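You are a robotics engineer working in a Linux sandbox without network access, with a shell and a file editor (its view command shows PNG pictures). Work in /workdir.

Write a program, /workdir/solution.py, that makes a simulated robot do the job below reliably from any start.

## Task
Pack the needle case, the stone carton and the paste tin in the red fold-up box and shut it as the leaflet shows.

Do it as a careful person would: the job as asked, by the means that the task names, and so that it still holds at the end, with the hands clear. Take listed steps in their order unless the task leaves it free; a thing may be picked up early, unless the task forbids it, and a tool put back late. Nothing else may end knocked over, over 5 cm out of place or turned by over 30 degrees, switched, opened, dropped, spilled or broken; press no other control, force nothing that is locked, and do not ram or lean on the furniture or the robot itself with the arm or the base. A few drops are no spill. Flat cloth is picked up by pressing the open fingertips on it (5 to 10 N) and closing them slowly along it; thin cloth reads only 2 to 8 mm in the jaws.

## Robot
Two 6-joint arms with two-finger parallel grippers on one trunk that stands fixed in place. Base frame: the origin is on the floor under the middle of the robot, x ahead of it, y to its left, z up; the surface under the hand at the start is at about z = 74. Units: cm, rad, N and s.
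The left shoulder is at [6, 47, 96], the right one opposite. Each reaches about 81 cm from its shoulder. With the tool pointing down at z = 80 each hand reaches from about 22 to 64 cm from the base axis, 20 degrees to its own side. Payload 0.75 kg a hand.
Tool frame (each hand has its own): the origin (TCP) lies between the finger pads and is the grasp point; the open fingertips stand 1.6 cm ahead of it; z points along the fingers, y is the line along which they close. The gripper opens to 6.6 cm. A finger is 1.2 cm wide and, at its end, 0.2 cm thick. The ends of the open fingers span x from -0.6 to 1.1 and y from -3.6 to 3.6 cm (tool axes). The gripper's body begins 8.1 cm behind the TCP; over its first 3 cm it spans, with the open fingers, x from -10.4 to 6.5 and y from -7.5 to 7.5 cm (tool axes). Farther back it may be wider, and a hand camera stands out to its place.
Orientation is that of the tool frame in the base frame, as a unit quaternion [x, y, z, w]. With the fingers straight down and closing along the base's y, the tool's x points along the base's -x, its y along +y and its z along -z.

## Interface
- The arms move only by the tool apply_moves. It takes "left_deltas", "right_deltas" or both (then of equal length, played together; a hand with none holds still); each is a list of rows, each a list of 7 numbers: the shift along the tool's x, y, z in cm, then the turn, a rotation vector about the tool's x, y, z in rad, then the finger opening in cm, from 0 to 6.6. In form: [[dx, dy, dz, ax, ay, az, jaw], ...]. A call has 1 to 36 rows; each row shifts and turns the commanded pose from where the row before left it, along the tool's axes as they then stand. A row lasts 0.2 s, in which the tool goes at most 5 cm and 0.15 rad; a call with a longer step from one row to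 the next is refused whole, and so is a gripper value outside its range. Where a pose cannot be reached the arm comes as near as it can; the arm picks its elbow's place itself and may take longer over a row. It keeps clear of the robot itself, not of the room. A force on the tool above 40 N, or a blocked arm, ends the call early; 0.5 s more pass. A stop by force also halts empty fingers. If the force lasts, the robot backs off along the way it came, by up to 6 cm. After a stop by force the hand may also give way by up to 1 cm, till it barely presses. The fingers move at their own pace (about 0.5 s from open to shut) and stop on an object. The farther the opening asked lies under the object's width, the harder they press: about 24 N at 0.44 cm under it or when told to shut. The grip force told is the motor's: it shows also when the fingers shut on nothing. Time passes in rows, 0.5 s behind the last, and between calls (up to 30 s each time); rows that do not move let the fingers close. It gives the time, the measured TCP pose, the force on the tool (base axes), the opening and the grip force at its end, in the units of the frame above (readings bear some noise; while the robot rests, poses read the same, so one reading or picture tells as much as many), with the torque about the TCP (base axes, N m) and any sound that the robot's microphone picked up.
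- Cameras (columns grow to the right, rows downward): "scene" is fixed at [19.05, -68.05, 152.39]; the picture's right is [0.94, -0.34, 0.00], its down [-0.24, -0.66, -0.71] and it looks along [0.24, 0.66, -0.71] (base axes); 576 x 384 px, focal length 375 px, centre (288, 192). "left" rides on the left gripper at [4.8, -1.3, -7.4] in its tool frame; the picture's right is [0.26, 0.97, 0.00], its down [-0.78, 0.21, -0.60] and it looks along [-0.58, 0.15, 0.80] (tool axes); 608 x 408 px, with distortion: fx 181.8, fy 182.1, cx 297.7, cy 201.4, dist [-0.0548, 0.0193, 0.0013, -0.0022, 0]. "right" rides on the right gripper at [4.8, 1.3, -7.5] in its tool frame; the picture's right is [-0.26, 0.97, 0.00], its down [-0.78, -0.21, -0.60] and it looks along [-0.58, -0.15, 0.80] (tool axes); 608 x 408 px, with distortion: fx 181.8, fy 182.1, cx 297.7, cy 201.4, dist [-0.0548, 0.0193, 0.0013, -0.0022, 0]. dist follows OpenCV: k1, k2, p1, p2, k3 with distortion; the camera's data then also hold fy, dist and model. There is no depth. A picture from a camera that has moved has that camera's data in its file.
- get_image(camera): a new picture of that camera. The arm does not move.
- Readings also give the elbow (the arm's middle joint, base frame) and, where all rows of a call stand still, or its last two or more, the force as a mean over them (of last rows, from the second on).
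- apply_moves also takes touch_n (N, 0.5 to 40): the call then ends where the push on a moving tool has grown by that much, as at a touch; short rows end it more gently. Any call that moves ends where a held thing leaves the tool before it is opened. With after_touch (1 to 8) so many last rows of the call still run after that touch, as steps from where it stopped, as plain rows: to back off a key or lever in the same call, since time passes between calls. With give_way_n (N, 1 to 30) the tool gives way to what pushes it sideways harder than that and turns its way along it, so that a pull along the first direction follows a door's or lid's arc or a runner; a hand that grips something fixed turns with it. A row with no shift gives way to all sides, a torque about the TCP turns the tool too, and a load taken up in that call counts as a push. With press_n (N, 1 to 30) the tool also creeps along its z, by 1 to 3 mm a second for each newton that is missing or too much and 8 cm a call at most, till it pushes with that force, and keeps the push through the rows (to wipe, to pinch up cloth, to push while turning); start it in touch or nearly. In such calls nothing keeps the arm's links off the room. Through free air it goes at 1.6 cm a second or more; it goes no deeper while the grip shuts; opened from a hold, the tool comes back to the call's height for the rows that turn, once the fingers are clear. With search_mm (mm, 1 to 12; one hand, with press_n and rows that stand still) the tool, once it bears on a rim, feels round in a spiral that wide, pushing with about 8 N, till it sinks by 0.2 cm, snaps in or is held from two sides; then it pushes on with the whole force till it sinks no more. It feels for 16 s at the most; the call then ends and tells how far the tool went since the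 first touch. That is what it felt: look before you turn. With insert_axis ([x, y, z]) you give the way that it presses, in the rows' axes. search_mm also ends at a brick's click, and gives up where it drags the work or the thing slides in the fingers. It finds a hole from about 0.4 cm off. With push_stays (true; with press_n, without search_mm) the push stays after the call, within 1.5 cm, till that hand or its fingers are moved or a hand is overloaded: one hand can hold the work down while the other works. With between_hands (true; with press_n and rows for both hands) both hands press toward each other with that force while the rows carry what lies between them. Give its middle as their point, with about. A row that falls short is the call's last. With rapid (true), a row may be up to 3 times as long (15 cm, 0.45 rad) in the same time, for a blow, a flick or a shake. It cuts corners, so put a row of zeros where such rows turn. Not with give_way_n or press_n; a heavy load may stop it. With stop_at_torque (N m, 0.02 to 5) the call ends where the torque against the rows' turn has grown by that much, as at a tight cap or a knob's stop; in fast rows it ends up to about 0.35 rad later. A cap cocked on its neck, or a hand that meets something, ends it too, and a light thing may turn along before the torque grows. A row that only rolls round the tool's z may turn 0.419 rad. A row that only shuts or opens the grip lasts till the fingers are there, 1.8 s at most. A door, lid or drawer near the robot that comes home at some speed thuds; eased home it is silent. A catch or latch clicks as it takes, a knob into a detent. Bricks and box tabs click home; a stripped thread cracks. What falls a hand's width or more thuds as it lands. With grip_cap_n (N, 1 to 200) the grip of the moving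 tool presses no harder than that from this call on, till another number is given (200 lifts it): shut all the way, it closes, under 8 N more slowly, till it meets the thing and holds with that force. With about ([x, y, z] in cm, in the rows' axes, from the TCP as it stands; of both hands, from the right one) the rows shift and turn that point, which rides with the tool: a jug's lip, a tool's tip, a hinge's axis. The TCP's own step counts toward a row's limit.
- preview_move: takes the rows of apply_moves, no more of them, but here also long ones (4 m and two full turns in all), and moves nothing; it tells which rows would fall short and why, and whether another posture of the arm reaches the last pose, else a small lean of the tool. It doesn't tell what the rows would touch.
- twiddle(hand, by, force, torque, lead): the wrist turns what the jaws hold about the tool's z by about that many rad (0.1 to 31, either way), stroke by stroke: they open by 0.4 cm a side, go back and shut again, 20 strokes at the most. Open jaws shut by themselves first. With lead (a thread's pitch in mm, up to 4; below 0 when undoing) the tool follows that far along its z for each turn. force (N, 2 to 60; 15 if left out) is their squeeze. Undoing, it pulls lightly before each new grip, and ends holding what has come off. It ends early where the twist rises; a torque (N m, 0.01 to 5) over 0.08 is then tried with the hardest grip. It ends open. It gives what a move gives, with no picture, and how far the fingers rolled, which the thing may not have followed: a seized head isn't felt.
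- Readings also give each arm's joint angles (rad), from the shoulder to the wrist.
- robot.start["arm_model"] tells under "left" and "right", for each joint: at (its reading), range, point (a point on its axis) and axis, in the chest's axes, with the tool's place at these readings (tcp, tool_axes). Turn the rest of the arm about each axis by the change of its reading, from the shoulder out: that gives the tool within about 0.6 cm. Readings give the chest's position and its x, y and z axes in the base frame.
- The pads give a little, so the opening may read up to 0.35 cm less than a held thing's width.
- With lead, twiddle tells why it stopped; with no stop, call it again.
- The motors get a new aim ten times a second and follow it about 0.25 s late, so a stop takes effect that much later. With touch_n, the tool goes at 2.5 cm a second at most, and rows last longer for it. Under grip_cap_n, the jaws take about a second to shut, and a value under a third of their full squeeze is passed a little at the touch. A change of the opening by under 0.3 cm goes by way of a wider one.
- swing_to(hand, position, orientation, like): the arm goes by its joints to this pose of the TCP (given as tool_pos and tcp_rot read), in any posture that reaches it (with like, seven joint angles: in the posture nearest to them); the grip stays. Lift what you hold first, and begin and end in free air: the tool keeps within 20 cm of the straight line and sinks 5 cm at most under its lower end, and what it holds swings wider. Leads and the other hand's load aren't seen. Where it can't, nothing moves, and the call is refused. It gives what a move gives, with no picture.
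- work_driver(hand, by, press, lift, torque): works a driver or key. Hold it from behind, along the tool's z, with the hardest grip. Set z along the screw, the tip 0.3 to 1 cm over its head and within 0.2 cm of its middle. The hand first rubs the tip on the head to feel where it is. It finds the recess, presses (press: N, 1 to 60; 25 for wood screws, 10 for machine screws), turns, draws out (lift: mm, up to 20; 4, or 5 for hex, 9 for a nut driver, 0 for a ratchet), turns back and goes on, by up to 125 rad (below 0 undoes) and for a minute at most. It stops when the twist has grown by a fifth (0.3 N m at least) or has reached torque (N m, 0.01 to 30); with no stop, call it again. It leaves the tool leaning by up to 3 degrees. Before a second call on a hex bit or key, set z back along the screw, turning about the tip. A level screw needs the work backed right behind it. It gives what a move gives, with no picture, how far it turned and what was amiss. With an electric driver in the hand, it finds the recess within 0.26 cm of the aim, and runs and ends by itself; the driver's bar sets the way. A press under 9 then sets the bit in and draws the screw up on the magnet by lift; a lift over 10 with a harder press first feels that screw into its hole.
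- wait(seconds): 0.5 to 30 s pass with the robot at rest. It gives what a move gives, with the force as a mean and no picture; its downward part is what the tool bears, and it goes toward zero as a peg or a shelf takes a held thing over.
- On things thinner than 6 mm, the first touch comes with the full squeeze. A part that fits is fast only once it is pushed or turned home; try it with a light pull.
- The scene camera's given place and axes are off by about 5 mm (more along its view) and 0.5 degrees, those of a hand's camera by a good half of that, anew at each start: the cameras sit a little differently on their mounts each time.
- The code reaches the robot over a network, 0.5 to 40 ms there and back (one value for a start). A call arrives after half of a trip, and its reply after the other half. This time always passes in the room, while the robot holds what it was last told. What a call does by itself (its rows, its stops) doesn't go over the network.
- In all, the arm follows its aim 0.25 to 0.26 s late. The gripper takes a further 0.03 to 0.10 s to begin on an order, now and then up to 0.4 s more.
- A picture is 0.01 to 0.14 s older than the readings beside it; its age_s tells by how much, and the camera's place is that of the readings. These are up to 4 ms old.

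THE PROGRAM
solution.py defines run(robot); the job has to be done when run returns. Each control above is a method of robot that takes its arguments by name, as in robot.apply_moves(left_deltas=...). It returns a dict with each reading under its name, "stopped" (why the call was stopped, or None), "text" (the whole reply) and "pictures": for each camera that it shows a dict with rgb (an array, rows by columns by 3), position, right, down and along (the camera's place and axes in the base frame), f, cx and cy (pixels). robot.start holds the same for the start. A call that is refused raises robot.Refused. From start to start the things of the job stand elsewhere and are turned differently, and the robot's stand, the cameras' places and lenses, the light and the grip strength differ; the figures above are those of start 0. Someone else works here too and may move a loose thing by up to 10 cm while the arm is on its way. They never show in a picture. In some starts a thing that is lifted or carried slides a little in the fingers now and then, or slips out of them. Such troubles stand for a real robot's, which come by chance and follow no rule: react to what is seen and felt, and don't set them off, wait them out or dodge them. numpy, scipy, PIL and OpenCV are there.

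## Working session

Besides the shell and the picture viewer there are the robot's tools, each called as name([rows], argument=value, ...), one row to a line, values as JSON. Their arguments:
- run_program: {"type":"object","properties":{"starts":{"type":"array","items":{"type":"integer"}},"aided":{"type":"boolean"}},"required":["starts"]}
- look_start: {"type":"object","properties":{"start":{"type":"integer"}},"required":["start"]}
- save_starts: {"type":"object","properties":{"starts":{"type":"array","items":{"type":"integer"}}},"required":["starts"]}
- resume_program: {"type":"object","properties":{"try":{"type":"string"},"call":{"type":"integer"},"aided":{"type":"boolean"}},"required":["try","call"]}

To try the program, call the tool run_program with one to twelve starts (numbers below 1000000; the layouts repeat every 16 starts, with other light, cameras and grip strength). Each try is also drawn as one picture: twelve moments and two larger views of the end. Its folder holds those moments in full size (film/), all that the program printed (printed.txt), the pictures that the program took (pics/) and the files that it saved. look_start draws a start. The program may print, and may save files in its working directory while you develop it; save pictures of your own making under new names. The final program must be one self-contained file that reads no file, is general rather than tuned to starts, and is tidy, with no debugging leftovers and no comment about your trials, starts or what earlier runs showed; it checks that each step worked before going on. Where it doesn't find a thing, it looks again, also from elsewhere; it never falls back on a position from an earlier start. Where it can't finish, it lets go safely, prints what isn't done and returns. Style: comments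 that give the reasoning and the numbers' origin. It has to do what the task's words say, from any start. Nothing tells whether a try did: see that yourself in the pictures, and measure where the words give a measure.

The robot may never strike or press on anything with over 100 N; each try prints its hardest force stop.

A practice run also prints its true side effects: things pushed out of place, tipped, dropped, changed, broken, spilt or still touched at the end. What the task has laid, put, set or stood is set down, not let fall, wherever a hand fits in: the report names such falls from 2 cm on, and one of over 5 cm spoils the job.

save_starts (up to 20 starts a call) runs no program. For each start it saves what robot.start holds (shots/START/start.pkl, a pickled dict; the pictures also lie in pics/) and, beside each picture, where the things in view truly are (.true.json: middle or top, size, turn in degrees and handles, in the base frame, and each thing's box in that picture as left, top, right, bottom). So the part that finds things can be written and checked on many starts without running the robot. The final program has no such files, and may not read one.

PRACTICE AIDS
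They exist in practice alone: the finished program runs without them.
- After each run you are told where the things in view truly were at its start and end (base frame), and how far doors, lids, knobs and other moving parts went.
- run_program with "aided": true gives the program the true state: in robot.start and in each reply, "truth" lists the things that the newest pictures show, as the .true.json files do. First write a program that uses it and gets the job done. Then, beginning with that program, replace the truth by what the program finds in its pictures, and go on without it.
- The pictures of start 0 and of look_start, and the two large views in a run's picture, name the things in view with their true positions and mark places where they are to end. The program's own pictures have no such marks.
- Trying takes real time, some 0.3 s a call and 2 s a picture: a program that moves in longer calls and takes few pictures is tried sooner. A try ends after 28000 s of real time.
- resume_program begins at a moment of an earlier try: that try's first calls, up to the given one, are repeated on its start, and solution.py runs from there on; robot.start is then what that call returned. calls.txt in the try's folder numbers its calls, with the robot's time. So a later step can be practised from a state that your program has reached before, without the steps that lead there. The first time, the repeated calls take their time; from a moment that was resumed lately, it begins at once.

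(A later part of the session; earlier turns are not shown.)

```bash
cd /workdir && cat src/3_box.py src/4_arms.py
```

```text
# ---------------------------------------------------------------------------------------------------- the box

# The blank in its own frame: x across, y from the front wall to the lid, z up from the table. The measures are
# those of this make of box, taken from close pictures of the flat blank.
CARD = 0.3
SIDE_X, WALL_Y, EAR_Y, WALL = 9.14, 8.66, 8.31, 4.8
TOP_Y, INNER_Y, LID_Y, FLAP_Y, WING_X = -13.45, -14.15, 13.47, 29.75, 8.68
SIDE, WING, INNER, FLAP = 4.83, 4.07, 4.65, 3.85        # widths of the free panels
HEIGHT = WALL + CARD
SIGN = {1: "+", -1: "-"}


def blank_panels():
    """For each panel: the panel it hangs on, a point on its crease, the crease's axis and its flat outline."""
    def both_halves(*half):
        return [*half] + [(-x, y) for x, y in reversed(half)]

    panels = {
        "base": (None, (0, 0), (1, 0), both_halves((SIDE_X, -WALL_Y), (SIDE_X, WALL_Y))),
        "front": ("base", (0, -WALL_Y), (-1, 0), both_halves((9.15, TOP_Y), (9.15, -WALL_Y))),
        "top": ("front", (0, TOP_Y), (-1, 0), both_halves((9.0, INNER_Y), (9.0, TOP_Y))),
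        "inner": ("top", (0, INNER_Y), (-1, 0),
                  both_halves((3.3, -18.8), (3.5, -19.1), (6.7, -19.1), (6.9, -18.8), (8.6, -18.8), (8.8, INNER_Y))),
        "back": ("base", (0, WALL_Y), (1, 0), both_halves((9.1, WALL_Y), (9.1, LID_Y))),
        "lid": ("back", (0, LID_Y), (1, 0), both_halves((WING_X, LID_Y), (WING_X, FLAP_Y))),
        "flap": ("lid", (0, FLAP_Y), (1, 0), both_halves((8.2, FLAP_Y), (7.05, 33.6))),
    }
    for s, sign in SIGN.items():
        def half(*points):
            return [(s * x, y) for x, y in points][::s]

        side = "side" + sign
        panels[side] = ("base", (s * SIDE_X, 0), (0, -s),
                        half((SIDE_X, -EAR_Y), (13.97, -EAR_Y), (13.97, EAR_Y), (SIDE_X, EAR_Y)))
        panels["front ear" + sign] = (side, (0, -EAR_Y), (-1, 0), half(
            (9.45, -14.2), (12.8, -14.2), (13.8, -12.3), (13.8, -EAR_Y), (9.45, -EAR_Y)))
        panels["back ear" + sign] = (side, (0, EAR_Y), (1, 0), half(
            (9.45, EAR_Y), (13.8, EAR_Y), (13.8, 11.9), (12.7, 13.8), (9.45, 13.8)))
        panels["wing" + sign] = ("lid", (s * WING_X, 0), (0, -s), half(
            (WING_X, 14.0), (9.9, 14.6), (11.2, 16.0), (12.75, 18.5), (12.75, 27.5), (WING_X, 28.9)))
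    return {name: (parent, vec(*point, CARD / 2), vec(*axis, 0), np.array(outline, float))
            for name, (parent, point, axis, outline) in panels.items()}


PANELS = blank_panels()
CREASES = list(PANELS)[1:]
OUTLINES = [outline for *_, outline in PANELS.values()]
SLOTS = [np.array([(a, -7.76), (b, -7.76), (b, -8.12), (a, -8.12)]) for a, b in ((3.3, 6.9), (-6.9, -3.3))]
GRID, CORNER = 0.02, vec(-15, -20)


def blank_raster():
    """The blank as a fine raster of panel numbers, for quick ray tests."""
    labels = np.full((int(55 / GRID), int(30 / GRID)), 255, np.uint8)
    for number, outline in [*enumerate(OUTLINES)] + [(255, slot) for slot in SLOTS]:
        cv2.fillPoly(labels, [np.round((outline - CORNER) / GRID).astype(np.int32)], number)
    return labels


def blank_rim(step=0.5):
    """Points along the outlines of both faces: panel number, place, direction and outward normal."""
    rows = []
    for number, outline in [*enumerate(OUTLINES)] + [(0, slot) for slot in SLOTS]:
        for a, b in zip(outline, np.roll(outline, -1, 0)):
            n, t = int(np.ceil(np.linalg.norm(b - a) / step)), unit(b - a)
            rows += [[number, *(a + (k + 0.5) / n * (b - a)), z, *t, 0, t[1], -t[0], 0]
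                     for k in range(n) for z in (0, CARD)]
    rows = np.array(rows)
    return rows[:, 0].astype(int), rows[:, 1:4], rows[:, 4:7], rows[:, 7:10]


RASTER = blank_raster()
RIM_PANEL, RIM_POINT, RIM_ALONG, RIM_OUT = blank_rim()


def flat_outlines(place):
    return [outline @ about(UP, place[2])[:2, :2].T + place[:2] for outline in OUTLINES]


def panel_poses(angles):
    """Where each panel's flat coordinates lie in the box's frame."""
    poses = {"base": np.eye(4)}
    for name in CREASES:
        parent, point, axis, _ = PANELS[name]
        R = turn(axis * np.radians(angles.get(name, 0.0)))
        poses[name] = poses[parent] @ pose(R, point - R @ point)
    return poses


def panel_frames(box_pose, angles):
    return box_pose @ np.array(list(panel_poses(angles).values()))


def placed(frames, panel, points):
    return np.einsum("nij,nj->ni", frames[panel, :3, :3], points) + frames[panel, :3, 3]


def cast(frames, rays):
    """First panel on each ray and its depth; `frames` are the panels' poses in the camera's frame."""
    first, depth = np.full(len(rays), -1), np.full(len(rays), np.inf)
    for number, T in enumerate(frames):
        eye, d = -T[:3, 3] @ T[:3, :3], rays @ T[:3, :3]
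        for z in (0.0, CARD / 2, CARD):
            t = (z - eye[2]) / np.where(np.abs(d[:, 2]) < 1e-9, 1e-9, d[:, 2])
            cell = (eye[:2] + t[:, None] * d[:, :2] - CORNER) / GRID + 0.5
            cell = np.clip(cell, 0, vec(*RASTER.shape[::-1]) - 1).astype(int)
            hit = (RASTER[cell[:, 1], cell[:, 0]] == number) & (t > 0) & (t < depth)
            first[hit], depth[hit] = number, t[hit]
    return first, depth


def visible_rim(picture, frames):
    """Rim points that make an edge: numbers, pixels, outward normals, whether no card is behind, weights."""
    P = placed(frames, RIM_PANEL, RIM_POINT)
    uv = picture.pixels(P)
    keep = np.flatnonzero((P[:, 2] > 1.5) & picture.inside(uv))
    P, uv, panel = P[keep], uv[keep], RIM_PANEL[keep]
    along = picture.pixels(placed(frames, panel, RIM_POINT[keep] + 0.05 * RIM_ALONG[keep])) - uv
    length = np.linalg.norm(along, axis=1) + 1e-9
    normal = np.column_stack([along[:, 1], -along[:, 0]]) / length[:, None]
    # Outward is away from the middle of the card's thickness, a little way in from the rim.
    core = RIM_POINT[keep] * [1, 1, 0] + [0, 0, CARD / 2] - CARD / 2 * RIM_OUT[keep]
    core = picture.pixels(placed(frames, panel, core)) - uv
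    normal *= -np.sign(np.sum(core * normal, axis=1))[:, None]
    _, own = cast(frames, picture.rays(uv - 0.3 * normal))
    beyond, depth = cast(frames, picture.rays(uv + 1.2 * normal))
    seen = np.abs(own - P[:, 2]) < 0.25 + 0.03 * P[:, 2]
    alone = beyond < 0
    # Card shows against card only where the two face different ways, and so differ in shade.
    facing = np.abs(np.sum(frames[panel, :3, 2] * frames[beyond, :3, 2], axis=1))
    good = seen & (alone | (beyond != panel) & (facing < 0.9) & (depth > P[:, 2] + 0.8))
    # Far stretches of the rim crowd into few pixels and count for less.
    return keep[good], uv[good], normal[good], alone[good], np.minimum(1, 2.5 * length[good])


def find_edges(picture, uv, normal, alone, reach):
    """How many pixels along each normal the picture's edge lies, and how clear it is (0 to 1)."""
    steps = np.arange(-reach - 3, reach + 4, dtype=float)
    line = uv[:, None] + steps[None, :, None] * normal[:, None]
    red, light, green, shade = (sample(i, line) for i in (picture.red, picture.light, picture.green, picture.shade))
    # Against the table green rises by 0.2 or more within two pixels; between panels the shade steps by about 12 %.
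    rise = green[:, 3:-1] - green[:, 1:-3]
    free = np.maximum(rise, 0) * red[:, :-4] * np.maximum(light[:, 4:], light[:, 3:-1]) / 0.2
    step = np.abs(shade[:, 3:-1] - shade[:, 1:-3]) * red[:, :-4] * red[:, 2:-2] * red[:, 4:] / 0.12
    strength = np.where(alone[:, None], free, step)
    peaks = (strength[:, 1:-1] >= strength[:, :-2]) & (strength[:, 1:-1] >= strength[:, 2:])
    clear, offsets = np.minimum(strength[:, 1:-1], 1) * peaks, steps[3:-3]
    rows, best = np.arange(len(uv)), np.argmax(clear * (1 - 0.5 * (offsets / (reach + 1)) ** 2), axis=1)
    a, b, c = (np.where(alone[:, None], rise, step)[rows, best + k] for k in range(3))
    fine = np.clip(0.5 * (a - c) / np.minimum(a - 2 * b + c, -1e-6), -0.7, 0.7)     # top of a parabola
    return offsets[best] + fine, clear[rows, best] * (clear[rows, best] > 0.3)


def fit_edges(pictures, frames_for, start, spread, reaches=(24, 16, 10, 6, 4, 3, 2), prior=None):
    """Fit the numbers x so that the rim, as frames_for(x) puts it before each camera, lies on the pictures' edges.

    Each number is expected within `spread` of `prior`. Gives x, its covariance and the count of matched points.
    """
    x = np.array(start, float)
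    prior = x.copy() if prior is None else prior
    trust = np.diag(np.asarray(spread, float) ** -2)
    for reach in reaches:
        now, moved = frames_for(x), [frames_for(x + 1e-3 * e) for e in np.eye(len(x))]
        J, miss, weight = [np.zeros((0, len(x)))], [np.zeros(0)], [np.zeros(0)]
        for k, picture in enumerate(pictures):
            index, uv, normal, alone, share = visible_rim(picture, now[k])
            if len(index):
                offset, clear = find_edges(picture, uv, normal, alone, reach)
                shifts = [picture.pixels(placed(m[k], RIM_PANEL[index], RIM_POINT[index])) - uv for m in moved]
                J.append(np.einsum("pni,ni->np", np.array(shifts), normal) / 1e-3)
                miss.append(offset)
                weight.append(clear * share * np.where(alone, 1.0, 0.4))
        J, miss, weight = np.vstack(J), np.concatenate(miss), np.concatenate(weight)
        scale, change = max(0.7, reach / 3.5), np.zeros(len(x))
        for _ in range(5):
            # Outliers fade out. Neighbouring points err alike, so each counts as if it were 2.5 times less sure.
            w = weight / (1 + ((miss - J @ change) / scale) ** 2) ** 1.5 / (2.5 * scale) ** 2
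            H = J.T @ (w[:, None] * J) + trust
            change = np.linalg.solve(H, J.T @ (w * miss) + trust @ (prior - x))
        x += change
    return x, np.linalg.inv(H), float(np.sum(weight * np.exp(-0.5 * (miss - J @ change) ** 2)))


def votes(picture, frames):
    """How much of the free rim has card within and table beyond it, and how much has them the wrong way round."""
    _, uv, normal, alone, share = visible_rim(picture, frames)
    if not alone.any():
        return np.zeros(2)
    across = uv[alone, None] + vec(-3, 3)[None, :, None] * normal[alone, None]
    red, light = sample(picture.red, across), sample(picture.light, across)
    return share[alone] @ np.column_stack([red[:, 0] * light[:, 1], np.maximum(light[:, 0], red[:, 1])])


def find_flat_blank(pictures):
    """Place (x, y, yaw) of the flat blank, wherever it lies, and the share of it that shows red."""
    red, light = sum(p.from_above(p.red) for p in pictures), sum(p.from_above(p.light) for p in pictures)
    half = 76       # cells; the blank's farthest corner is 69 from its origin
    evidence = np.pad((red - light) / np.maximum(1, red + light), half).astype(np.float32)
    found = []
    for yaw in range(0, 360, 4):
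        place = vec(*MAP[half, half, :2], yaw)
        shape, wider = (footprint(flat_outlines(place), m)[:2 * half + 1, :2 * half + 1] for m in (0, 2))
        # Red counts for a place within the outline, and against it in a band round the outline.
        score = cv2.matchTemplate(evidence, (2.0 * shape - wider).astype(np.float32), cv2.TM_CCORR)
        i, j = np.unravel_index(np.argmax(score), score.shape)
        seen = np.maximum(evidence[i:i + 2 * half + 1, j:j + 2 * half + 1], 0)[shape].mean()
        found.append((score[i, j], vec(*MAP[i, j, :2], yaw), seen))
    return max(found, key=lambda entry: entry[0])[1:]


class Box:
    """What is known of the box: its place (x, y, yaw) and the angle of each crease."""

    def __init__(self, place):
        self.place, self.angles = np.array(place, float), dict.fromkeys(CREASES, 0.0)

    @property
    def frame(self):
        return lying(*self.place)

    def at(self, x, y, z=0.0):
        return carry(self.frame, (x, y, z))

    def way(self, x, y):
        return self.frame[:3, :3] @ vec(x, y, 0)

    def panel(self, name, angles):
        """Pose of a panel's flat coordinates in the base frame if the creases stood at `angles`."""
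        return self.frame @ panel_poses(angles)[name]

    def crease(self, name, along=0.0, inward=False):
        """Frame on the table under a crease: x out across the flat panel (or inward), y along the crease, z up."""
        _, point, axis, _ = PANELS[name]
        out = np.cross(UP, axis) * (-1 if inward else 1)
        return self.frame @ pose(np.column_stack([out, np.cross(UP, out), UP]), point * [1, 1, 0] + along * abs(axis))

    def fit(self, pictures, guesses):
        """Fit the model to the pictures, starting from each guess at some creases; tells whether they agree."""
        loose = {name: 3 for name, angle in self.angles.items() if abs(angle) > 3}
        loose.update({name: 10 for guess in guesses for name in guess})
        names, n = list(loose), 3 + len(loose)

        def frames_for(x):
            frames = panel_frames(lying(*x[:3]), {**self.angles, **dict(zip(names, x[3:n]))})
            return [inverse(nudged(p.place, own)) @ frames for p, own in zip(pictures, x[n:].reshape(-1, 6))]

        # Each calibrated camera may still be off by half a millimetre and 0.3 degrees.
        spread = np.r_[1, 1, 3, list(loose.values()), ([0.05] * 3 + [0.3] * 3) * len(pictures)]
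        starts = [np.r_[self.place, [guess.get(name, self.angles[name]) for name in names], [0] * 6 * len(pictures)]
                  for guess in guesses or [{}]]
        x = max((fit_edges(pictures, frames_for, start, spread) for start in starts), key=lambda fit: fit[2])[0]
        pro, contra = sum(votes(p, frames) for p, frames in zip(pictures, frames_for(x)))
        dev.fitted(self, pictures, frames_for(x), x[:3], dict(zip(names, x[3:n])), pro, contra)  # dev
        if pro < 15 or contra > 0.6 * pro:
            return False
        self.place = x[:3]
        self.angles.update(zip(names, x[3:n]))
        return True

    def search(self, pictures):
        """Move the model, by up to 12 cm and 30 degrees, to where most of its card shows red."""
        points = placed(panel_frames(np.eye(4), self.angles), RIM_PANEL, RIM_POINT - 0.8 * RIM_OUT)[::7]
        shifts = np.array([(x, y, 0) for x in range(-12, 13) for y in range(-12, 13)], float)
        found = []
        for swing in range(-30, 31, 5):
            P = carry(lying(*self.place + vec(0, 0, swing)), points) + shifts[:, None]
            score = sum(sample(p.red - p.light, p.project(P)).sum(axis=1) for p in pictures)
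            found.append((score.max(), shifts[np.argmax(score)] + vec(0, 0, swing)))
        self.place = self.place + max(found, key=lambda entry: entry[0])[1]
# ---------------------------------------------------------------------------------------------------- the arms

OPEN = 6.6
TIP = vec(0.38, 0.0, 1.6)       # middle of the fingertips' end, in the tool frame
TIP_HALF = 0.52                 # half the width of that end


def with_tip(R, point, finger=0, jaw=0.0):
    """Tool pose with the end of one finger's pad (+1 or -1; 0 for the middle between them) at `point`."""
    return pose(R, point - R @ (TIP + vec(0, finger * jaw / 2, 0)))


class Kinematics:
    """Closed-form model of an arm; lengths and ranges are those of robot.start["arm_model"]."""
    UPPER, CRANK, FORE, HAND = 30.59, 0.1959, 30.0, 19.98
    LOW = vec(-3.054, -1.815, 0.035, -3.054, -1.832, -3.054)
    HIGH = vec(3.054, 1.2217, 3.106, 3.054, 2.199, 3.054)

    def __init__(self, side):
        self.sense = -side      # the left arm's roll joints count the other way round
        self.shoulder = vec(6.0, 47.0 * side, 96.0)

    def links(self, q):
        """The tool's pose, each joint's axis and a point on it."""
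        s = self.sense
        R1 = turn(UP * s * q[0])
        elbow = self.shoulder + self.UPPER * (R1 @ turn(LEFT * (q[1] + self.CRANK)))[:, 2]
        R3 = R1 @ turn(LEFT * (q[1] + q[2]))
        wrist = elbow + self.FORE * R3[:, 2]
        R4 = R3 @ turn(UP * s * q[3])
        R6 = R4 @ turn(LEFT * q[4]) @ turn(UP * s * q[5])
        axes = np.array([s * UP, R1[:, 1], R1[:, 1], s * R3[:, 2], R4[:, 1], s * R6[:, 2]])
        points = np.array([self.shoulder, self.shoulder, elbow, wrist, wrist, wrist])
        return pose(R6, wrist + self.HAND * R6[:, 2]), axes, points

    def forward(self, q):
        return self.links(q)[0]

    def solve(self, T):
        """Joint angles for the tool pose T, with the elbow up; None if the arm is too short."""
        w = T[:3, 3] - self.HAND * T[:3, 2] - self.shoulder
        if np.linalg.norm(w) >= self.UPPER + self.FORE:
            return None
        bend = np.arccos((w @ w - self.UPPER ** 2 - self.FORE ** 2) / (2 * self.UPPER * self.FORE))
        lean = (np.arctan2(np.hypot(w[0], w[1]), w[2])
                - np.arctan2(self.FORE * np.sin(bend), self.UPPER + self.FORE * np.cos(bend)))
        s, heading = self.sense, np.arctan2(w[1], w[0])
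        M = (turn(UP * heading) @ turn(LEFT * (lean + bend))).T @ T[:3, :3]
        return vec(s * heading, lean - self.CRANK, bend + self.CRANK, s * np.arctan2(M[1, 2], M[0, 2]),
                   np.arccos(np.clip(M[2, 2], -1, 1)), s * np.arctan2(M[2, 1], -M[2, 0]))


class Arm:
    """One arm. `goal` and `actual` are true tool poses; `aim` is the pose that the motors are told.

    The joints are springs with friction. So the aim leads the goal by what the friction takes, and a force is
    made by letting it lead by the joint torques over the stiffness. Both were measured on this type of arm.
    """
    STIFFNESS = vec(250, 250, 300, 70, 80, 20)      # N m per rad

    def __init__(self, name, side, readings):
        self.name, self.side, self.kin = name, side, Kinematics(side)
        # True joint angles are the readings plus `offsets`. The camera's nominal mount is that of the data sheet.
        self.offsets = np.zeros(6)
        axes = [[0.26 * side, 0.966, 0], [-0.776, 0.208 * side, -0.595], [-0.575, 0.154 * side, 0.804]]
        u, _, vt = np.linalg.svd(np.transpose(axes))
        self.mount = pose(u @ vt, (4.83, -1.29 * side, -7.44))
        self.jaw = OPEN
        self.read(readings)
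        self.start_from_readings()

    def read(self, readings):
        self.joints = np.delete(readings[self.name + "_joint angles"], 2)      # the third reading is no joint
        self.width = readings[self.name + "_grip_width"]

    def start_from_readings(self):
        self.goal, self.heading, self.push = self.actual, np.zeros(6), NO_PUSH
        self.lead = self.friction(self.joints)
        self.aim = self.kin.forward(self.joints + self.lead)

    @property
    def actual(self):
        return self.kin.forward(self.joints + self.offsets)

    def motor_joints(self, T):
        q = self.kin.solve(T)
        if q is None:
            raise Stuck(f"the {self.name} hand does not reach {np.round(T[:3, 3], 1)}")
        return q - self.offsets

    def reaches(self, *poses, margin=0.1):
        """Whether all joints stay `margin` rad from their ends, and from a straight elbow or wrist, at the poses."""
        for T in poses:
            if self.kin.solve(T) is None:
                return False
            q = self.motor_joints(T)
            if min(*(q - self.kin.LOW), *(self.kin.HIGH - q), q[2] - self.kin.CRANK - 0.12, q[4] - 0.03) < margin:
                return False
        return True

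    def friction(self, q):
        """By how much each joint's aim has to lead for it to go on as it is heading. Sag grows with the reach."""
        r = np.linalg.norm((self.kin.links(q)[2][3] - self.kin.shoulder)[:2])
        rising = vec(0.22, 0.0, 0.15, 0.3, 0.5, 0.35)
        falling = vec(-0.3, -0.4 - 0.047 * r, -0.4 - 0.012 * r, -0.25, -0.2, -0.4)
        return np.radians((rising + falling) / 2 + self.heading * (rising - falling) / 2)

    def rows(self, points):
        """Rows for apply_moves that take the tool through [(pose, opening, push), ...]."""
        rows, joints = [], [self.motor_joints(T) for T in [self.goal] + [point[0] for point in points]]
        for (T, jaw, push), before, q in zip(points, joints, joints[1:]):
            tool, axes, anchors = self.kin.links(q)
            give = np.cross(axes, tool[:3, 3] - anchors) / 100 / self.STIFFNESS[:, None]      # rad per N
            # A joint's heading (-1 to 1) swings over within 0.1 degree of travel.
            for travel in (q - before, give @ (push - self.push)):
                self.heading = np.clip(self.heading + travel / np.radians(0.1), -1, 1)
            self.lead = self.lead + np.clip(self.friction(q) + give @ push - self.lead, -0.03, 0.03)
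            aim = self.kin.forward(np.clip(q + self.lead, self.kin.LOW + 0.003, self.kin.HIGH - 0.003))
            # A row may be 5 cm and 0.15 rad long.
            distance, angle = gap(self.aim, aim)
            step = difference(self.aim, aim) * min(1.0, 4.9 / (distance + 1e-9), 0.148 / (angle + 1e-9))
            rows.append([float(v) for v in (*step[:3], *np.radians(step[3:]), np.clip(jaw, 0, OPEN))])
            self.aim, self.goal, self.jaw, self.push = nudged(self.aim, step), T, jaw, push
        return rows


class Robot:
    def __init__(self, link):
        self.link = link
        self.arms = Arm("left", 1, link.start), Arm("right", -1, link.start)
        self.scene_place = None
        self.clicked = False

    def other(self, arm):
        return self.arms[arm is self.arms[0]]

    def note(self, reply):
        for arm in self.arms:
            arm.read(reply)
        self.clicked |= bool(re.search(r"heard:.*click", reply["text"]))
        return reply

    def picture(self, arm=None):
        """A new picture from the arm's camera, or from the fixed one."""
        name, place = (arm.name, arm.actual @ arm.mount) if arm else ("scene", self.scene_place)
        return Picture(self.link.get_image(camera=name)["pictures"][name], place)

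    def wait(self, seconds):
        self.note(self.link.wait(seconds=seconds))

    def swing(self, arm, T):
        """Go to T by an absolute command, after which the motors' aim is known exactly."""
        q = arm.motor_joints(T)
        aim = arm.kin.forward(q)
        self.note(self.link.swing_to(hand=arm.name, position=aim[:3, 3].tolist(), like=np.insert(q, 2, 0).tolist(),
                                     orientation=Rotation.from_matrix(aim[:3, :3]).as_quat().tolist()))
        arm.aim, arm.goal, arm.lead, arm.heading, arm.push = aim, T, np.zeros(6), np.zeros(6), NO_PUSH

    def follow(self, paths, speed=8.0, go_on=True):
        """Play {arm: [pose or (pose, opening) or (pose, opening, push), ...]} at `speed` cm/s.

        Tells whether the paths were played to their ends. Card that slides in the jaws is reported as a thing
        that left the tool; with `go_on` the paths are taken up again after that.
        """
        fine, last = {arm: [] for arm in paths}, {arm: (arm.goal, arm.jaw, arm.push) for arm in paths}
        for points in zip(*paths.values()):
            points = [p if isinstance(p, tuple) else (p,) for p in points]
            points = {arm: p + last[arm][len(p):] for arm, p in zip(paths, points)}
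            n = 1
            for arm in paths:
                (A, _, f), (B, _, g) = last[arm], points[arm]
                distance, angle = gap(A, B)
                n = max(n, distance / (0.2 * speed), angle / min(0.11, 0.02 * speed), np.linalg.norm(g - f) / 4)
            n = int(np.ceil(n - 1e-6))
            for arm in paths:
                (A, _, f), (B, jaw, g) = last[arm], points[arm]
                fine[arm] += [(blend(A, B, s), jaw, f + s * (g - f)) for s in np.arange(1, n + 1) / n]
            last = points
        for arm in paths:
            for T, _, _ in fine[arm]:
                arm.motor_joints(T)     # a pose out of reach is found before anything moves
        done, count, mishaps = 0, len(next(iter(fine.values()))), 0
        while done < count:
            rows = {arm.name + "_deltas": arm.rows(fine[arm][done:done + 36]) for arm in paths}
            reply = self.note(self.link.apply_moves(**rows))
            short = re.search(r".*out of reach.*", reply["text"])
            ended = reply["stopped"] or short and short.group()
            if not ended:
                done += 36
                continue
            # A stop resets the commands of both arms, so a hand that holds the box down has to press anew.
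            reset = [arm for arm in self.arms if reply["stopped"] or arm.name + " hand out" in reply["text"]]
            pressing = {arm: [(arm.goal, arm.jaw, arm.push)] for arm in reset if arm not in paths and arm.push.any()}
            for arm in reset:
                arm.start_from_readings()
            if pressing:
                self.follow(pressing)
            mishaps, row = mishaps + 1, re.search(r"rows? (\d+)", ended)
            if mishaps > 3 or not (go_on and row and re.search("out of reach|left the tool", ended)):
                return False
            done = min(done + int(row.group(1)), count - 1)
        return True

    def move(self, arm, *points, **how):
        return self.follow({arm: points}, **how)

    def travel(self, goals):
        """Go through free air to {arm: pose}, straight in joint space but never lower than the lower end."""
        ends = {arm: (arm.motor_joints(arm.goal), arm.motor_joints(T)) for arm, T in goals.items()}

        def path(arm, shares):
            (a, b), floor = ends[arm], min(arm.goal[2, 3], goals[arm][2, 3])
            poses = [arm.kin.forward(a + (b - a) * share + arm.offsets) for share in shares]
            lifted = [raised(T, max(0, floor - T[2, 3])) for T in poses]
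            return [high if arm.kin.solve(high) is not None else T for T, high in zip(poses, lifted)]

        # Rows are spaced so that the faster hand goes 3.2 cm or 0.1 rad in each.
        even = np.linspace(0, 1, 40)
        cost = np.max([[np.max(np.divide(gap(A, B), (3.2, 0.1))) for A, B in zip(poses, poses[1:])]
                       for poses in (path(arm, even) for arm in goals)], axis=0)
        total = np.r_[0, np.cumsum(cost + 1e-6)]
        shares = np.interp(np.linspace(0, total[-1], int(total[-1]) + 2)[1:], total, even)
        if not self.follow({arm: path(arm, shares) for arm in goals}, speed=18):
            raise Stuck("a hand met something on its way")

    def lift(self, arms, height):
        """Take the push off and rise; gently at first, so that the card is not flicked."""
        self.follow({arm: [(arm.goal, arm.jaw, NO_PUSH)] + [raised(arm.goal, h) for h in (0.7, 1.5, height)]
                     for arm in arms})

    def lower_to(self, arm, T, start):
        """From `start` cm above T, lower the hand till the readings show it at T's height: moves end up to 0.5 off."""
        for _ in range(5):
            miss = arm.actual[2, 3] - T[2, 3]
            if miss < 0.05 or start < -1:
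                break
            start -= max(0.8 * miss, 0.08)
            self.move(arm, raised(T, start), speed=2)
```

```bash
cd /workdir && cat src/7_folds.py
```

```text
# ---------------------------------------------------------------------------------------------------- working card
# Angles, forces and waiting times here were found by trial on this card. Waiting at the widest angle lets a crease
# set, so that it springs back less.

class Stance:
    """A hand at the crease frame C: jaws across the crease, camera toward the shoulder.

    The hand is tilted along the crease by the first of `tilts` with which it reaches all `spots` (x, z).
    """

    def __init__(self, arm, C, spots=(), lean=6, tilts=(0,)):
        self.arm, self.C, self.out, self.lean = arm, C, C[:3, 0], lean
        self.outer = 1 if np.cross(self.out, -UP) @ (arm.kin.shoulder - C[:3, 3]) > 0 else -1
        self.away = np.sign(C[:3, 1] @ (C[:3, 3] - arm.kin.shoulder))
        for self.tilt in tilts:
            if arm.reaches(*(self.at(*spot) for spot in spots)):
                break

    def at(self, x, z, lean=None, jaw=OPEN, finger=1):
        """Pose with the lowest corner of the outer (or inner, -1) finger's pad at (x, z), the hand leaning outward."""
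        R = tool_axes(vec(0, self.away * sin(self.tilt), -cos(self.tilt)), AHEAD * self.outer)
        R = self.C[:3, :3] @ about(LEFT, self.lean if lean is None else lean) @ R
        return with_tip(R, carry(self.C, (x, 0, z)) + UP * TIP_HALF * abs(R[2, 0]), self.outer * finger, jaw)

    def tip(self):
        """Where that corner of the outer finger is by the readings, in the frame C."""
        T = inverse(self.C) @ self.arm.actual
        return carry(T, TIP + vec(0, self.outer * self.arm.width / 2, 0)) - UP * TIP_HALF * abs(T[2, 0])

    def radial(self, angle):
        return self.out * cos(angle) + UP * sin(angle)


def lean_at(point):
    """How far the hand may lean out over an edge: close to the robot's platform it has to stand upright."""
    return float(np.interp(point[0], [23.2, 24.6], [0, 6]))


def pressing_pose(arm, point, tilt):
    """Shut fingers on flat card, the hand tilted back toward its own end of the table and clear of the platform."""
    away = -LEFT * arm.side
    R = about(LEFT, np.interp(point[0], [23, 26.5], [14, 0])) @ tool_axes(away * tan(tilt) - UP, np.cross(UP, away))
    return with_tip(R, point + UP * (CARD + TIP_HALF * sin(tilt)))


def least_tilt(arm, points, tilt):
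    """The least tilt, from the given one on, with which the hand presses at all the points and rises from them."""
    while tilt < 42 and not arm.reaches(*(raised(pressing_pose(arm, p, tilt), h) for p in points for h in (0, 12))):
        tilt += 4
    return tilt


def press(robot, poses, force, against=NO_PUSH):
    """Press down at {arm: pose}; `against` is a sideways force that meets what the other hand will do."""
    for arm in poses:
        arm.jaw = 0.0
    robot.travel({arm: raised(T, 9) for arm, T in poses.items()})
    robot.follow({arm: [raised(T, 1), raised(T, 0.55), raised(T, 0.15), (raised(T, 0.15), 0.0, -UP * force),
                        (raised(T, 0.15), 0.0, against - UP * force)] for arm, T in poses.items()})


def hold_down(robot, arm, point, force=20, against=NO_PUSH, tilt=32):
    """Pin the card to the table. The tilt leaves room for the other hand."""
    press(robot, {arm: pressing_pose(arm, point, least_tilt(arm, [point], tilt))}, force, against)


def drag(robot, box, shift, hands):
    """Slide the box by (x, y, yaw) with a fingertip at each of {arm: y}; the pads grip better than the table."""
    paths = {}
    for arm, y in hands.items():
        points = [carry(lying(*box.place + share * shift), (0, y, 0)) for share in np.linspace(0, 1, 11)]
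        tilt, way = least_tilt(arm, points[::5], 10), points[-1] - points[0]
        push = 5 * way / max(np.linalg.norm(way), 1.5) - 14 * UP
        paths[arm] = [(raised(pressing_pose(arm, point, tilt), 0.15), 0.0, push) for point in points]
    press(robot, {arm: raised(path[0][0], -0.15) for arm, path in paths.items()}, 14)
    robot.follow(paths, speed=5)
    box.place = box.place + shift
    robot.lift(hands, 10)


def heave(robot, arm, C, reach, angle, push=(12, 12, 9), tilts=(16, 24, 32, 40)):
    """Swing flat card about the line C by its edge, `reach` away.

    No finger gets under card that lies flat. But a pad that pushes on the edge, against the hand that holds the
    card down, carries it up by friction. `push` is that force at 0, 20 and 45 degrees.
    """
    spots = [(reach + 1, 0), (reach + 1, 7), (reach * cos(angle), reach * sin(angle) + 3)]
    s = Stance(arm, C, spots, lean_at(carry(C, (reach, 0, 0))), tilts)
    arm.jaw, beside = OPEN, s.at(reach + 0.8, 0.1)
    robot.travel({arm: raised(beside, 8)})
    robot.move(arm, raised(beside, 2), raised(beside, 1.4), raised(beside, 0.9))
    robot.lower_to(arm, beside, 0.9)
    dev.tip(s, "low")  # dev
    # The jaws move more finely than the arm, so they bring the pad to the edge.
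    jaw = float(np.clip(OPEN - 2 * (s.tip()[0] - reach + 0.3), 3.6, 5.6))
    robot.move(arm, *[(arm.goal, opening) for opening in np.linspace(OPEN, jaw, 4)[1:]])
    dev.tip(s, "edge")  # dev

    def at(a):
        return s.at(reach * cos(a), reach * sin(a), jaw=jaw)

    robot.move(arm, (at(0), jaw, -4 * s.out - 6 * UP), (at(0), jaw, -push[0] * s.out - 3 * UP), speed=3)
    dev.tip(s, "down")  # dev
    arc = [(at(a), jaw, min(1.5, a / 8) * s.radial(a + 90) - np.interp(a, [0, 20, 45], push) * s.radial(a))
           for a in np.linspace(0, angle, 13)]
    robot.move(arm, *arc, speed=6)
    robot.wait(3)
    dev.tip(s, "top", snap=True)  # dev
    T = at(0.45 * angle)
    robot.move(arm, *[(A, jaw, force / 2) for A, _, force in arc[-2:5:-1]], (T, jaw, NO_PUSH), (T, OPEN), raised(T, 3))


def sweep(robot, arm, C, width, first, final, force):
    """Fold a panel that already stands `first` degrees off the table over to `final`, and press it there."""
    def corner(a):
        return width * cos(a) + CARD / 2 * sin(a), width * sin(a) + CARD / 2 * (1 - cos(a))

    x, z = corner(first)
    spots = [(width + 1, 0), (0, width), (width * cos(final), 2)]
    s = Stance(arm, C, spots, lean_at(carry(C, (x, 0, 0))), (30, 38))
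    depth = min(z - 0.15, 1.2)      # how far down the pad reaches past the edge
    arm.jaw = OPEN
    robot.travel({arm: s.at(x + 0.8, 8)})
    robot.move(arm, s.at(x + 0.8, z - depth + 1.3))
    T = s.at(x, z - depth)
    robot.move(arm, s.at(x + 0.7, z - depth), T, (T, OPEN, -5.4 * s.out), speed=3)
    dev.tip(s, "edge")  # dev
    way = []
    for a in np.linspace(first, final, 22)[1:]:
        # Up to square the edge rides on the pad, held by friction; beyond it the fingertip bears on the panel.
        d, (x, z) = np.interp(a, [45, 85], [depth, 1.2]), corner(a)
        x, z = (x - d * sin(s.lean), z - d) if a < 85 else (x - d * cos(a), z - d * sin(a))
        push = 5 * s.radial(a + 90) - np.interp(a, [30, 70], [7.2, 0]) * s.radial(a)
        push *= np.interp(a, [first, first + 12, 120, 150], [0.7, 1, 1, force / 5])
        jaw = float(np.interp(a, [50, 100], [OPEN, 3.2]))       # keeps the inner finger off the other hand
        way.append((s.at(x, z, jaw=jaw), jaw, push))
    robot.move(arm, *way, speed=5)
    robot.wait(10)
    dev.tip(s, "over", snap=True)  # dev
    robot.move(arm, *[(T, jaw, NO_PUSH) for T, jaw, _ in way[:9:-2]], (s.at(2.5, 7), OPEN), s.at(2.5, 9))


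def twist_ear(robot, arm, box, name, final, seconds):
    """Straddle an ear from above and twist it in about its upright crease."""
    s, end, side = (1 if name.endswith("+") else -1), (-1 if name.startswith("front") else 1), "side" + name[-1]

    def at(angle, tilt, sense):
        T = box.panel(name, {side: 90, name: angle})
        edge, inward = carry(T, (13.8 * s, end * (EAR_Y + 3.3), CARD / 2)), T[:3, 2]
        # Tilt toward the shoulder gains reach, but across the ear it would bend the side wall at first.
        home = unit((arm.kin.shoulder - edge) * [1, 1, 0])
        home -= inward * max(home @ inward, -np.interp(angle, [40, 80], [0, 0.7]))
        R = tool_axes(-s * T[:3, 0] - home * tan(tilt), sense * inward)
        return with_tip(R, edge + R[:, 2] * 1.5)

    # Of the two ways round, the one with the long bracket pointing away from the other hand is tried first.
    senses = sorted((1, -1), key=lambda sense: at(70, 0, sense)[:3, 0] @ box.way(0, end))
    choices = [(tilt, sense) for tilt in (0, 8, 14, 20, 26) for sense in senses]
    how = next((how for how in choices if arm.reaches(
        raised(at(0, *how), 4), *(at(a, *how) for a in np.linspace(-20, final, 16)))), None)
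    if not how:
        raise Stuck(f"the {arm.name} hand does not reach the {name[:-1]}")
    arm.jaw = 3.0
    robot.travel({arm: raised(at(box.angles[name], *how), 5)})
    look(robot, box, [arm], {side: box.angles[side], name: box.angles[name]})
    first, rest = box.angles[name], 0.56 * final
    T = at(first, *how)
    # The jaws stay wider than the card, so that it can slide in them.
    way = [(at(a, *how), 0.45 if a < 45 else 0.85) for a in np.linspace(first, final, 15)]
    robot.move(arm, raised(T, 3), T, (T, 0.45), T, *way, speed=7)
    robot.wait(seconds)
    dev.snap(name, arm)  # dev
    T = at(rest, *how)
    robot.move(arm, *[at(a, *how) for a in np.linspace(final, rest, 6)], (T, 2.5), raised(T, 5))
    box.angles[name] = rest


def squeeze_ear(robot, arm, box, name):
    """With one finger outside the side wall, push the ear on with the other and press it to the wall."""
    s, end, side = (1 if name.endswith("+") else -1), (-1 if name.startswith("front") else 1), "side" + name[-1]
    wall, away = box.panel(side, {side: 90}), box.way(0, -end)
    R = tool_axes(away * tan(16) - s * wall[:3, 0], np.cross(UP, away))

    def at(y, jaw, clear=CARD / 2, up=0.0):
        return raised(with_tip(R, carry(wall, (11.5 * s, end * (EAR_Y + y), jaw / 2 - clear))), up), jaw

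    arm.jaw = 5.3
    robot.travel({arm: at(5, 5.3, 1.4, 5)[0]})
    robot.move(arm, at(5, 5.3, 1.4), at(-3, 5.3, 1.4), *[at(-3, jaw) for jaw in np.linspace(4, 2, 4)], speed=7)
    robot.wait(8)
    dev.snap(name, arm)  # dev
    robot.move(arm, at(-3, 4.0), at(-3, 5.3, 1.4), at(1, 5.3, 1.4), at(1, 5.3, 1.4, 5.5))
    box.angles[name] = 92


def nudge_side(robot, arm, box, name):
    """Push a side wall that has sagged a little past square."""
    s = Stance(arm, box.crease(name, -5), [(3, 3.5), (2.2, 9)], 0, (0, 10, 20, 30))
    above, beside, pushed = (s.at(x, z, jaw=4.5) for x, z in ((2.2, 9), (2.2, 3.6), (-0.1, 3.6)))
    arm.jaw = 4.5
    robot.travel({arm: above})
    robot.move(arm, beside, pushed, pushed, pushed, beside, above, speed=7)
    box.angles[name] = 85


class Hem:
    """A hand that holds the free end of a row of panels. A shape gives the angles of the row's creases."""
    DEPTH = 2.0     # how far the fingers reach in over the edge

    def __init__(self, arm, box, row, width):
        self.arm, self.box, self.row, self.width = arm, box, row, width
        self.stance = Stance(arm, box.crease(row[0]))

    def at(self, shape, jaw=None, back=0.0):
        """Pose and opening with the edge on the outer finger's pad."""
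        _, crease, axis, _ = PANELS[self.row[-1]]
        T = inverse(self.stance.C) @ self.box.panel(self.row[-1], dict(zip(self.row, shape)))
        x, _, z = carry(T, crease * [1, 1, 0] + np.cross(UP, axis) * self.width)
        # Near the table the hand cannot lie as flat as the card, and the jaws stay open by what that takes.
        slope = max(np.interp(z, [2, 10], [45, 25]), sum(shape))
        if jaw is None:
            jaw = CARD + self.DEPTH * tan(slope - sum(shape)) if slope > sum(shape) + 3 else 0.0
        x, z = x - self.DEPTH * cos(slope), max(z - self.DEPTH * sin(slope), 0.2)
        return self.stance.at(x + back, z, 90 - slope, max(jaw, CARD)), jaw

    def way(self, *shapes, push=NO_PUSH):
        shapes = between(shapes, 8)
        return [(*self.at(shape), push * (k + 1) / len(shapes)) for k, shape in enumerate(shapes)]

    def release(self, robot, shape):
        T, _ = self.at(shape)
        robot.move(self.arm, (T, 0.0, NO_PUSH), (T, 3.5), T, backed(T, 4))
        self.box.angles.update(zip(self.row, shape))


def curl_front(robot, arm, holder, box):
    """Scoop up the inner wall's raised edge and break all three creases of the front in."""
    hem = Hem(arm, box, ("front", "top", "inner"), INNER)
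    now = [box.angles[name] for name in hem.row]
    T, arm.jaw = hem.at(now, 3.2, 2.8)
    robot.travel({arm: raised(T, 6)})
    robot.move(arm, raised(T, 1), speed=6)
    robot.move(arm, T, hem.at(now, 3.2), hem.at(now, 2.3), hem.at(now), speed=3)
    dev.snap("taken", arm)  # dev
    # Pulled taut, the row bends at the front wall's foot; rolled toward the hand, it bends at the two outer creases.
    gripped, pulled, eased, curled, rest = (3, 23, 23), (50, 18, 18), (22, 25, 25), (20, 30, 92), (26, 15, 55)
    robot.move(arm, *hem.way(now, gripped), *hem.way(gripped, pulled, push=5 * hem.stance.radial(140)), speed=5)
    robot.wait(3)
    dev.snap("pulled", arm)  # dev
    robot.move(arm, *hem.way(pulled, eased), speed=5)
    robot.lift([holder], 9)
    robot.travel({holder: parked(holder)})
    robot.move(arm, *hem.way(eased, curled), speed=7)
    robot.wait(8)
    dev.snap("curled", arm)  # dev
    robot.move(arm, *hem.way(curled, rest), speed=7)
    hem.release(robot, rest)


def roll_front(robot, arm, holder, box, near):
    """Push the front wall up with the outer finger, bring the inner one down on the inner wall and squeeze."""
    s, first = Stance(arm, box.crease("front", -5 * near)), box.angles["front"]

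    def on_wall(a, r):
        return r * cos(a) + CARD / 2 * sin(a), r * sin(a) + CARD / 2 * (1 - cos(a))

    x, z = on_wall(first, 4.9)
    arm.jaw = OPEN
    robot.travel({arm: s.at(x + 2.5, z + 7, 25)})
    robot.move(arm, s.at(x + 1.5, 0.8, 30), speed=6)
    way = []
    for a, lean in zip(np.linspace(first, 88, 12), np.linspace(30, 60, 12)):
        x, z = on_wall(a, 4.9)
        x, z = (x - 1.2 * sin(lean), z - 1.2 * cos(lean)) if a + lean < 90 else on_wall(a, 3.8)
        way.append((s.at(x, max(z, 0.5), lean), OPEN, 4 * s.radial(a + 90)))
    robot.move(arm, *way, speed=5)
    dev.tip(s, "up", snap=True)  # dev
    # The hand rights itself about the outer fingertip, and the inner finger folds the inner wall over the ears.
    robot.move(arm, *[(s.at(0.25, z, lean, jaw), jaw, -3 * s.out - down * UP) for lean, jaw, z, down in (
        (56, 5.8, 4, 0), (52, 5.2, 4, 0), (47, 4.7, 4, 0), (42, 4.3, 4, 0), (33, 4.1, 4, 0), (25, 3.9, 3.9, 2),
        (12, 3.7, 3.6, 8), (3, 3.6, 3.4, 14))], speed=4)
    dev.tip(s, "over", snap=True)  # dev
    # Squeezing wedges the hand up, so it presses down and shuts only as far as it has got down.
    for _ in range(20):
        z = s.tip()[2]
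        jaw = max(1.0, min(arm.width - 0.8, np.interp(z, [1.8, 2.6, 3.3], [1, 2, 3])))
        T = s.at(0.2, max(z - 0.2, 1.6), 0, arm.width)
        robot.move(arm, (T, jaw, -np.interp(z, [1.6, 2.3], [2, 16]) * UP), *[T] * 5, speed=4, go_on=False)
        dev.tip(s, "squeeze")  # dev
        if arm.width < 1.5:
            break
    T = s.at(0.2, s.tip()[2], 0, 1.05)
    robot.move(arm, (T, 1.1, -2 * UP))
    dev.tip(s, "home", snap=True)  # dev
    # The tabs drop into their slots once the other hand presses the ridge flat while the jaws work the wall.
    robot.lift([holder], 7)
    R = about(LEFT, -15) @ pressing_pose(holder, box.at(0, 0), 25)[:3, :3]
    robot.clicked = False
    for inward in (0.35, 0.05, 0.65):
        middle = carry(inverse(box.frame) @ arm.actual, TIP)[1]
        B = pose(R, box.at(6 * near, middle + inward, 4.9) - R @ (TIP + AHEAD * TIP_HALF))
        robot.move(holder, raised(B, 2.5))
        robot.move(holder, raised(B, 0.8), B, (B, 0.0, -16 * UP), B, B, speed=4)
        for jaw in (0.0, 1.3, 0.0, 1.5):
            if not robot.clicked:
                robot.move(arm, (T, jaw), *[T] * 5)
                dev.tip(s, "jaw %g" % jaw, snap=True)  # dev
        if robot.clicked:
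            robot.follow({arm: [(T, 1.5)] * 6, holder: [(B, 0.0, -22 * UP)] * 6})
            break
        robot.lift([holder], 2.5)
    robot.lift([holder], 6)
    robot.move(arm, (T, 3.0 if robot.clicked else OPEN, NO_PUSH), T, T, raised(T, 8))


def grip_front(robot, arm, box):
    """Hold the box by its finished front wall, which is 1 cm thick."""
    T = Stance(arm, box.crease("front")).at(CARD / 2, 3.0, 0, 1.05)
    arm.jaw = 3.2
    robot.travel({arm: raised(T, 6)})
    robot.move(arm, T, (T, 0.6), T, T, (T, 0.6, -4 * UP))


def raise_back(robot, arm, box, near):
    """Take the near wing as a handle and swing the lid up about the back wall's crease."""
    wing = "wing" + SIGN[near]

    def at(back):
        T = box.panel(wing, {**box.angles, "back": back})
        R = tool_axes(-near * T[:3, 0] * cos(48) - T[:3, 1] * sin(48), np.cross(UP, box.way(0, -1)))
        return with_tip(R, carry(T, (10.8 * near, 23.5, CARD / 2)))

    first = box.angles["back"]
    T, arm.jaw = at(first), 3.0
    robot.travel({arm: raised(T, 6)})
    robot.move(arm, T, (T, 0.0), T, T, speed=6)
    dev.say("   wing", arm.width)  # dev
    robot.move(arm, *[at(a) for a in np.linspace(first, 82, 11)], speed=9)
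    dev.snap("lifted", None)  # dev
    T = at(36)
    robot.move(arm, *[at(a) for a in (70, 58, 46)], T, (T, 3.0), T, T, backed(T, 7), speed=9)


def fold_flap(robot, arm, box):
    """Take the flap, which now stands free in the air, and curl it over."""
    hem = Hem(arm, box, ("back", "lid", "flap"), FLAP)
    back, lid, flap = (box.angles[name] for name in hem.row)
    now, rest = (back - 2, lid, max(35 - back - lid, flap)), (30, 3, 66)
    T, arm.jaw = hem.at(now)[0], OPEN
    robot.travel({arm: backed(T, 6)})
    robot.move(arm, T, (T, 0.0), T, T, T)
    dev.say("   flap", arm.width)  # dev
    robot.move(arm, *hem.way(now, (20, 12, 30), (14, 8, 115)), speed=9)
    robot.wait(3)
    dev.snap("curled", arm)  # dev
    robot.move(arm, *hem.way((14, 8, 115), rest), speed=9)
    hem.release(robot, rest)


def shut_lid(robot, fore_arm, aft_arm, box):
    """One hand brings the lid over and holds the rear corner; the other steers the flap in behind the front wall."""
    fore, rear = Stance(fore_arm, box.crease("front")), Stance(aft_arm, box.crease("back"))

    def under_lid(back, lid, r, lean, jaw, off=0.3):
        """The inner finger on the lid's outside, r from its crease."""
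        x = WALL * cos(back) + r * cos(back + lid) + off * sin(back + lid)
        z = WALL * sin(back) + r * sin(back + lid) - off * cos(back + lid) + CARD / 2
        return rear.at(x, z, lean, jaw, -1), jaw

    def on_lid(gape, lean, jaw, r=14.1):
        """The other hand's inner finger on top of the lid, which gapes by that angle."""
        return fore.at(r * cos(gape) - 2 * WALL_Y, HEIGHT + r * sin(gape), lean, jaw, -1), jaw

    # A fingertip before the front wall keeps the box from sliding while the lid is pushed up from behind.
    fore_arm.jaw = aft_arm.jaw = 0.0
    back, lid = box.angles["back"], box.angles["lid"]
    T, _ = under_lid(back - 4, lid, 13.3, 68, 0.0, 1.0)
    robot.travel({fore_arm: fore.at(2.5, 9, 50, 0), aft_arm: backed(T, 8)})
    robot.follow({fore_arm: [fore.at(2.5, 3.5, 50, 0), fore.at(0.45, 3, 50, 0)], aft_arm: [backed(T, 4), T]})
    shapes = [(50, 10, 13, 68, 0), (62, 28, 11, 66, 1), (72, 38, 7.5, 65, 5.5), (80, 40, 5.8, 65, OPEN)]
    shapes = [(back, lid, 13.3, 68, 0)] + [shape for shape in shapes[:-1] if shape[0] > back] + shapes[-1:]
    robot.move(aft_arm, *[under_lid(*shape) for shape in between(shapes, 4)])
    dev.snap("raised", None)  # dev
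    # With the outer fingertip on the back wall the hand tips forward, and the inner finger takes the lid down.
    robot.move(aft_arm, (rear.at(0.1, 3.8, 65), OPEN, -2.5 * rear.out), speed=4)
    robot.move(aft_arm, *[rear.at(0.1, 3.8, lean) for lean in np.linspace(60, 33, 6)], speed=5)
    dev.tip(rear, "low", snap=fore_arm)  # dev
    # The flap rests at about 65 degrees and would miss the box: the outer finger holds it in as the lid goes down.
    robot.move(fore_arm, fore.at(5, 5, 50, 0), (fore.at(5, 14, 35, 0), 6.2), on_lid(44, 15, 6.2), speed=9)
    robot.move(fore_arm, on_lid(32, 15, 6.2), on_lid(25, 15, 6.2), on_lid(19, 16, 6.2), speed=5)
    dev.snap("at flap", fore_arm)  # dev
    shapes = [(19, 16, 6.2), (19, 20, 4.7), (19, 31, 3.4), (18, 45, 2.6)]
    robot.move(fore_arm, *[on_lid(*shape) for shape in between(shapes, 4)], speed=4)
    dev.snap("pushed", fore_arm)  # dev
    robot.move(fore_arm, on_lid(14, 45, 2.6), on_lid(10.5, 44, 2.6), speed=3)
    dev.snap("entered", fore_arm)  # dev
    robot.move(aft_arm, rear.at(0.15, 3.8, 24), (rear.at(0.15, 3.7, 14), OPEN, -3 * UP - 1.5 * rear.out), speed=5)
    # Nothing stops the lid when it is level, so it is pressed down by position.
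    T = on_lid(0, 40, 0.0, 14.0)[0]
    robot.move(fore_arm, backed(fore_arm.goal, 3), on_lid(20, 40, 0.0, 13.5), raised(T, 1.5), raised(T, 0.3), speed=5)
    robot.lower_to(fore_arm, T, 0.3)
    dev.tip(fore, "shut", snap=True)  # dev
    T = aft_arm.goal
    robot.move(aft_arm, (T, OPEN, -5 * rear.out), T, T, (T, OPEN, NO_PUSH), backed(T, 2), backed(T, 10))
    robot.lift([fore_arm], 10)
```

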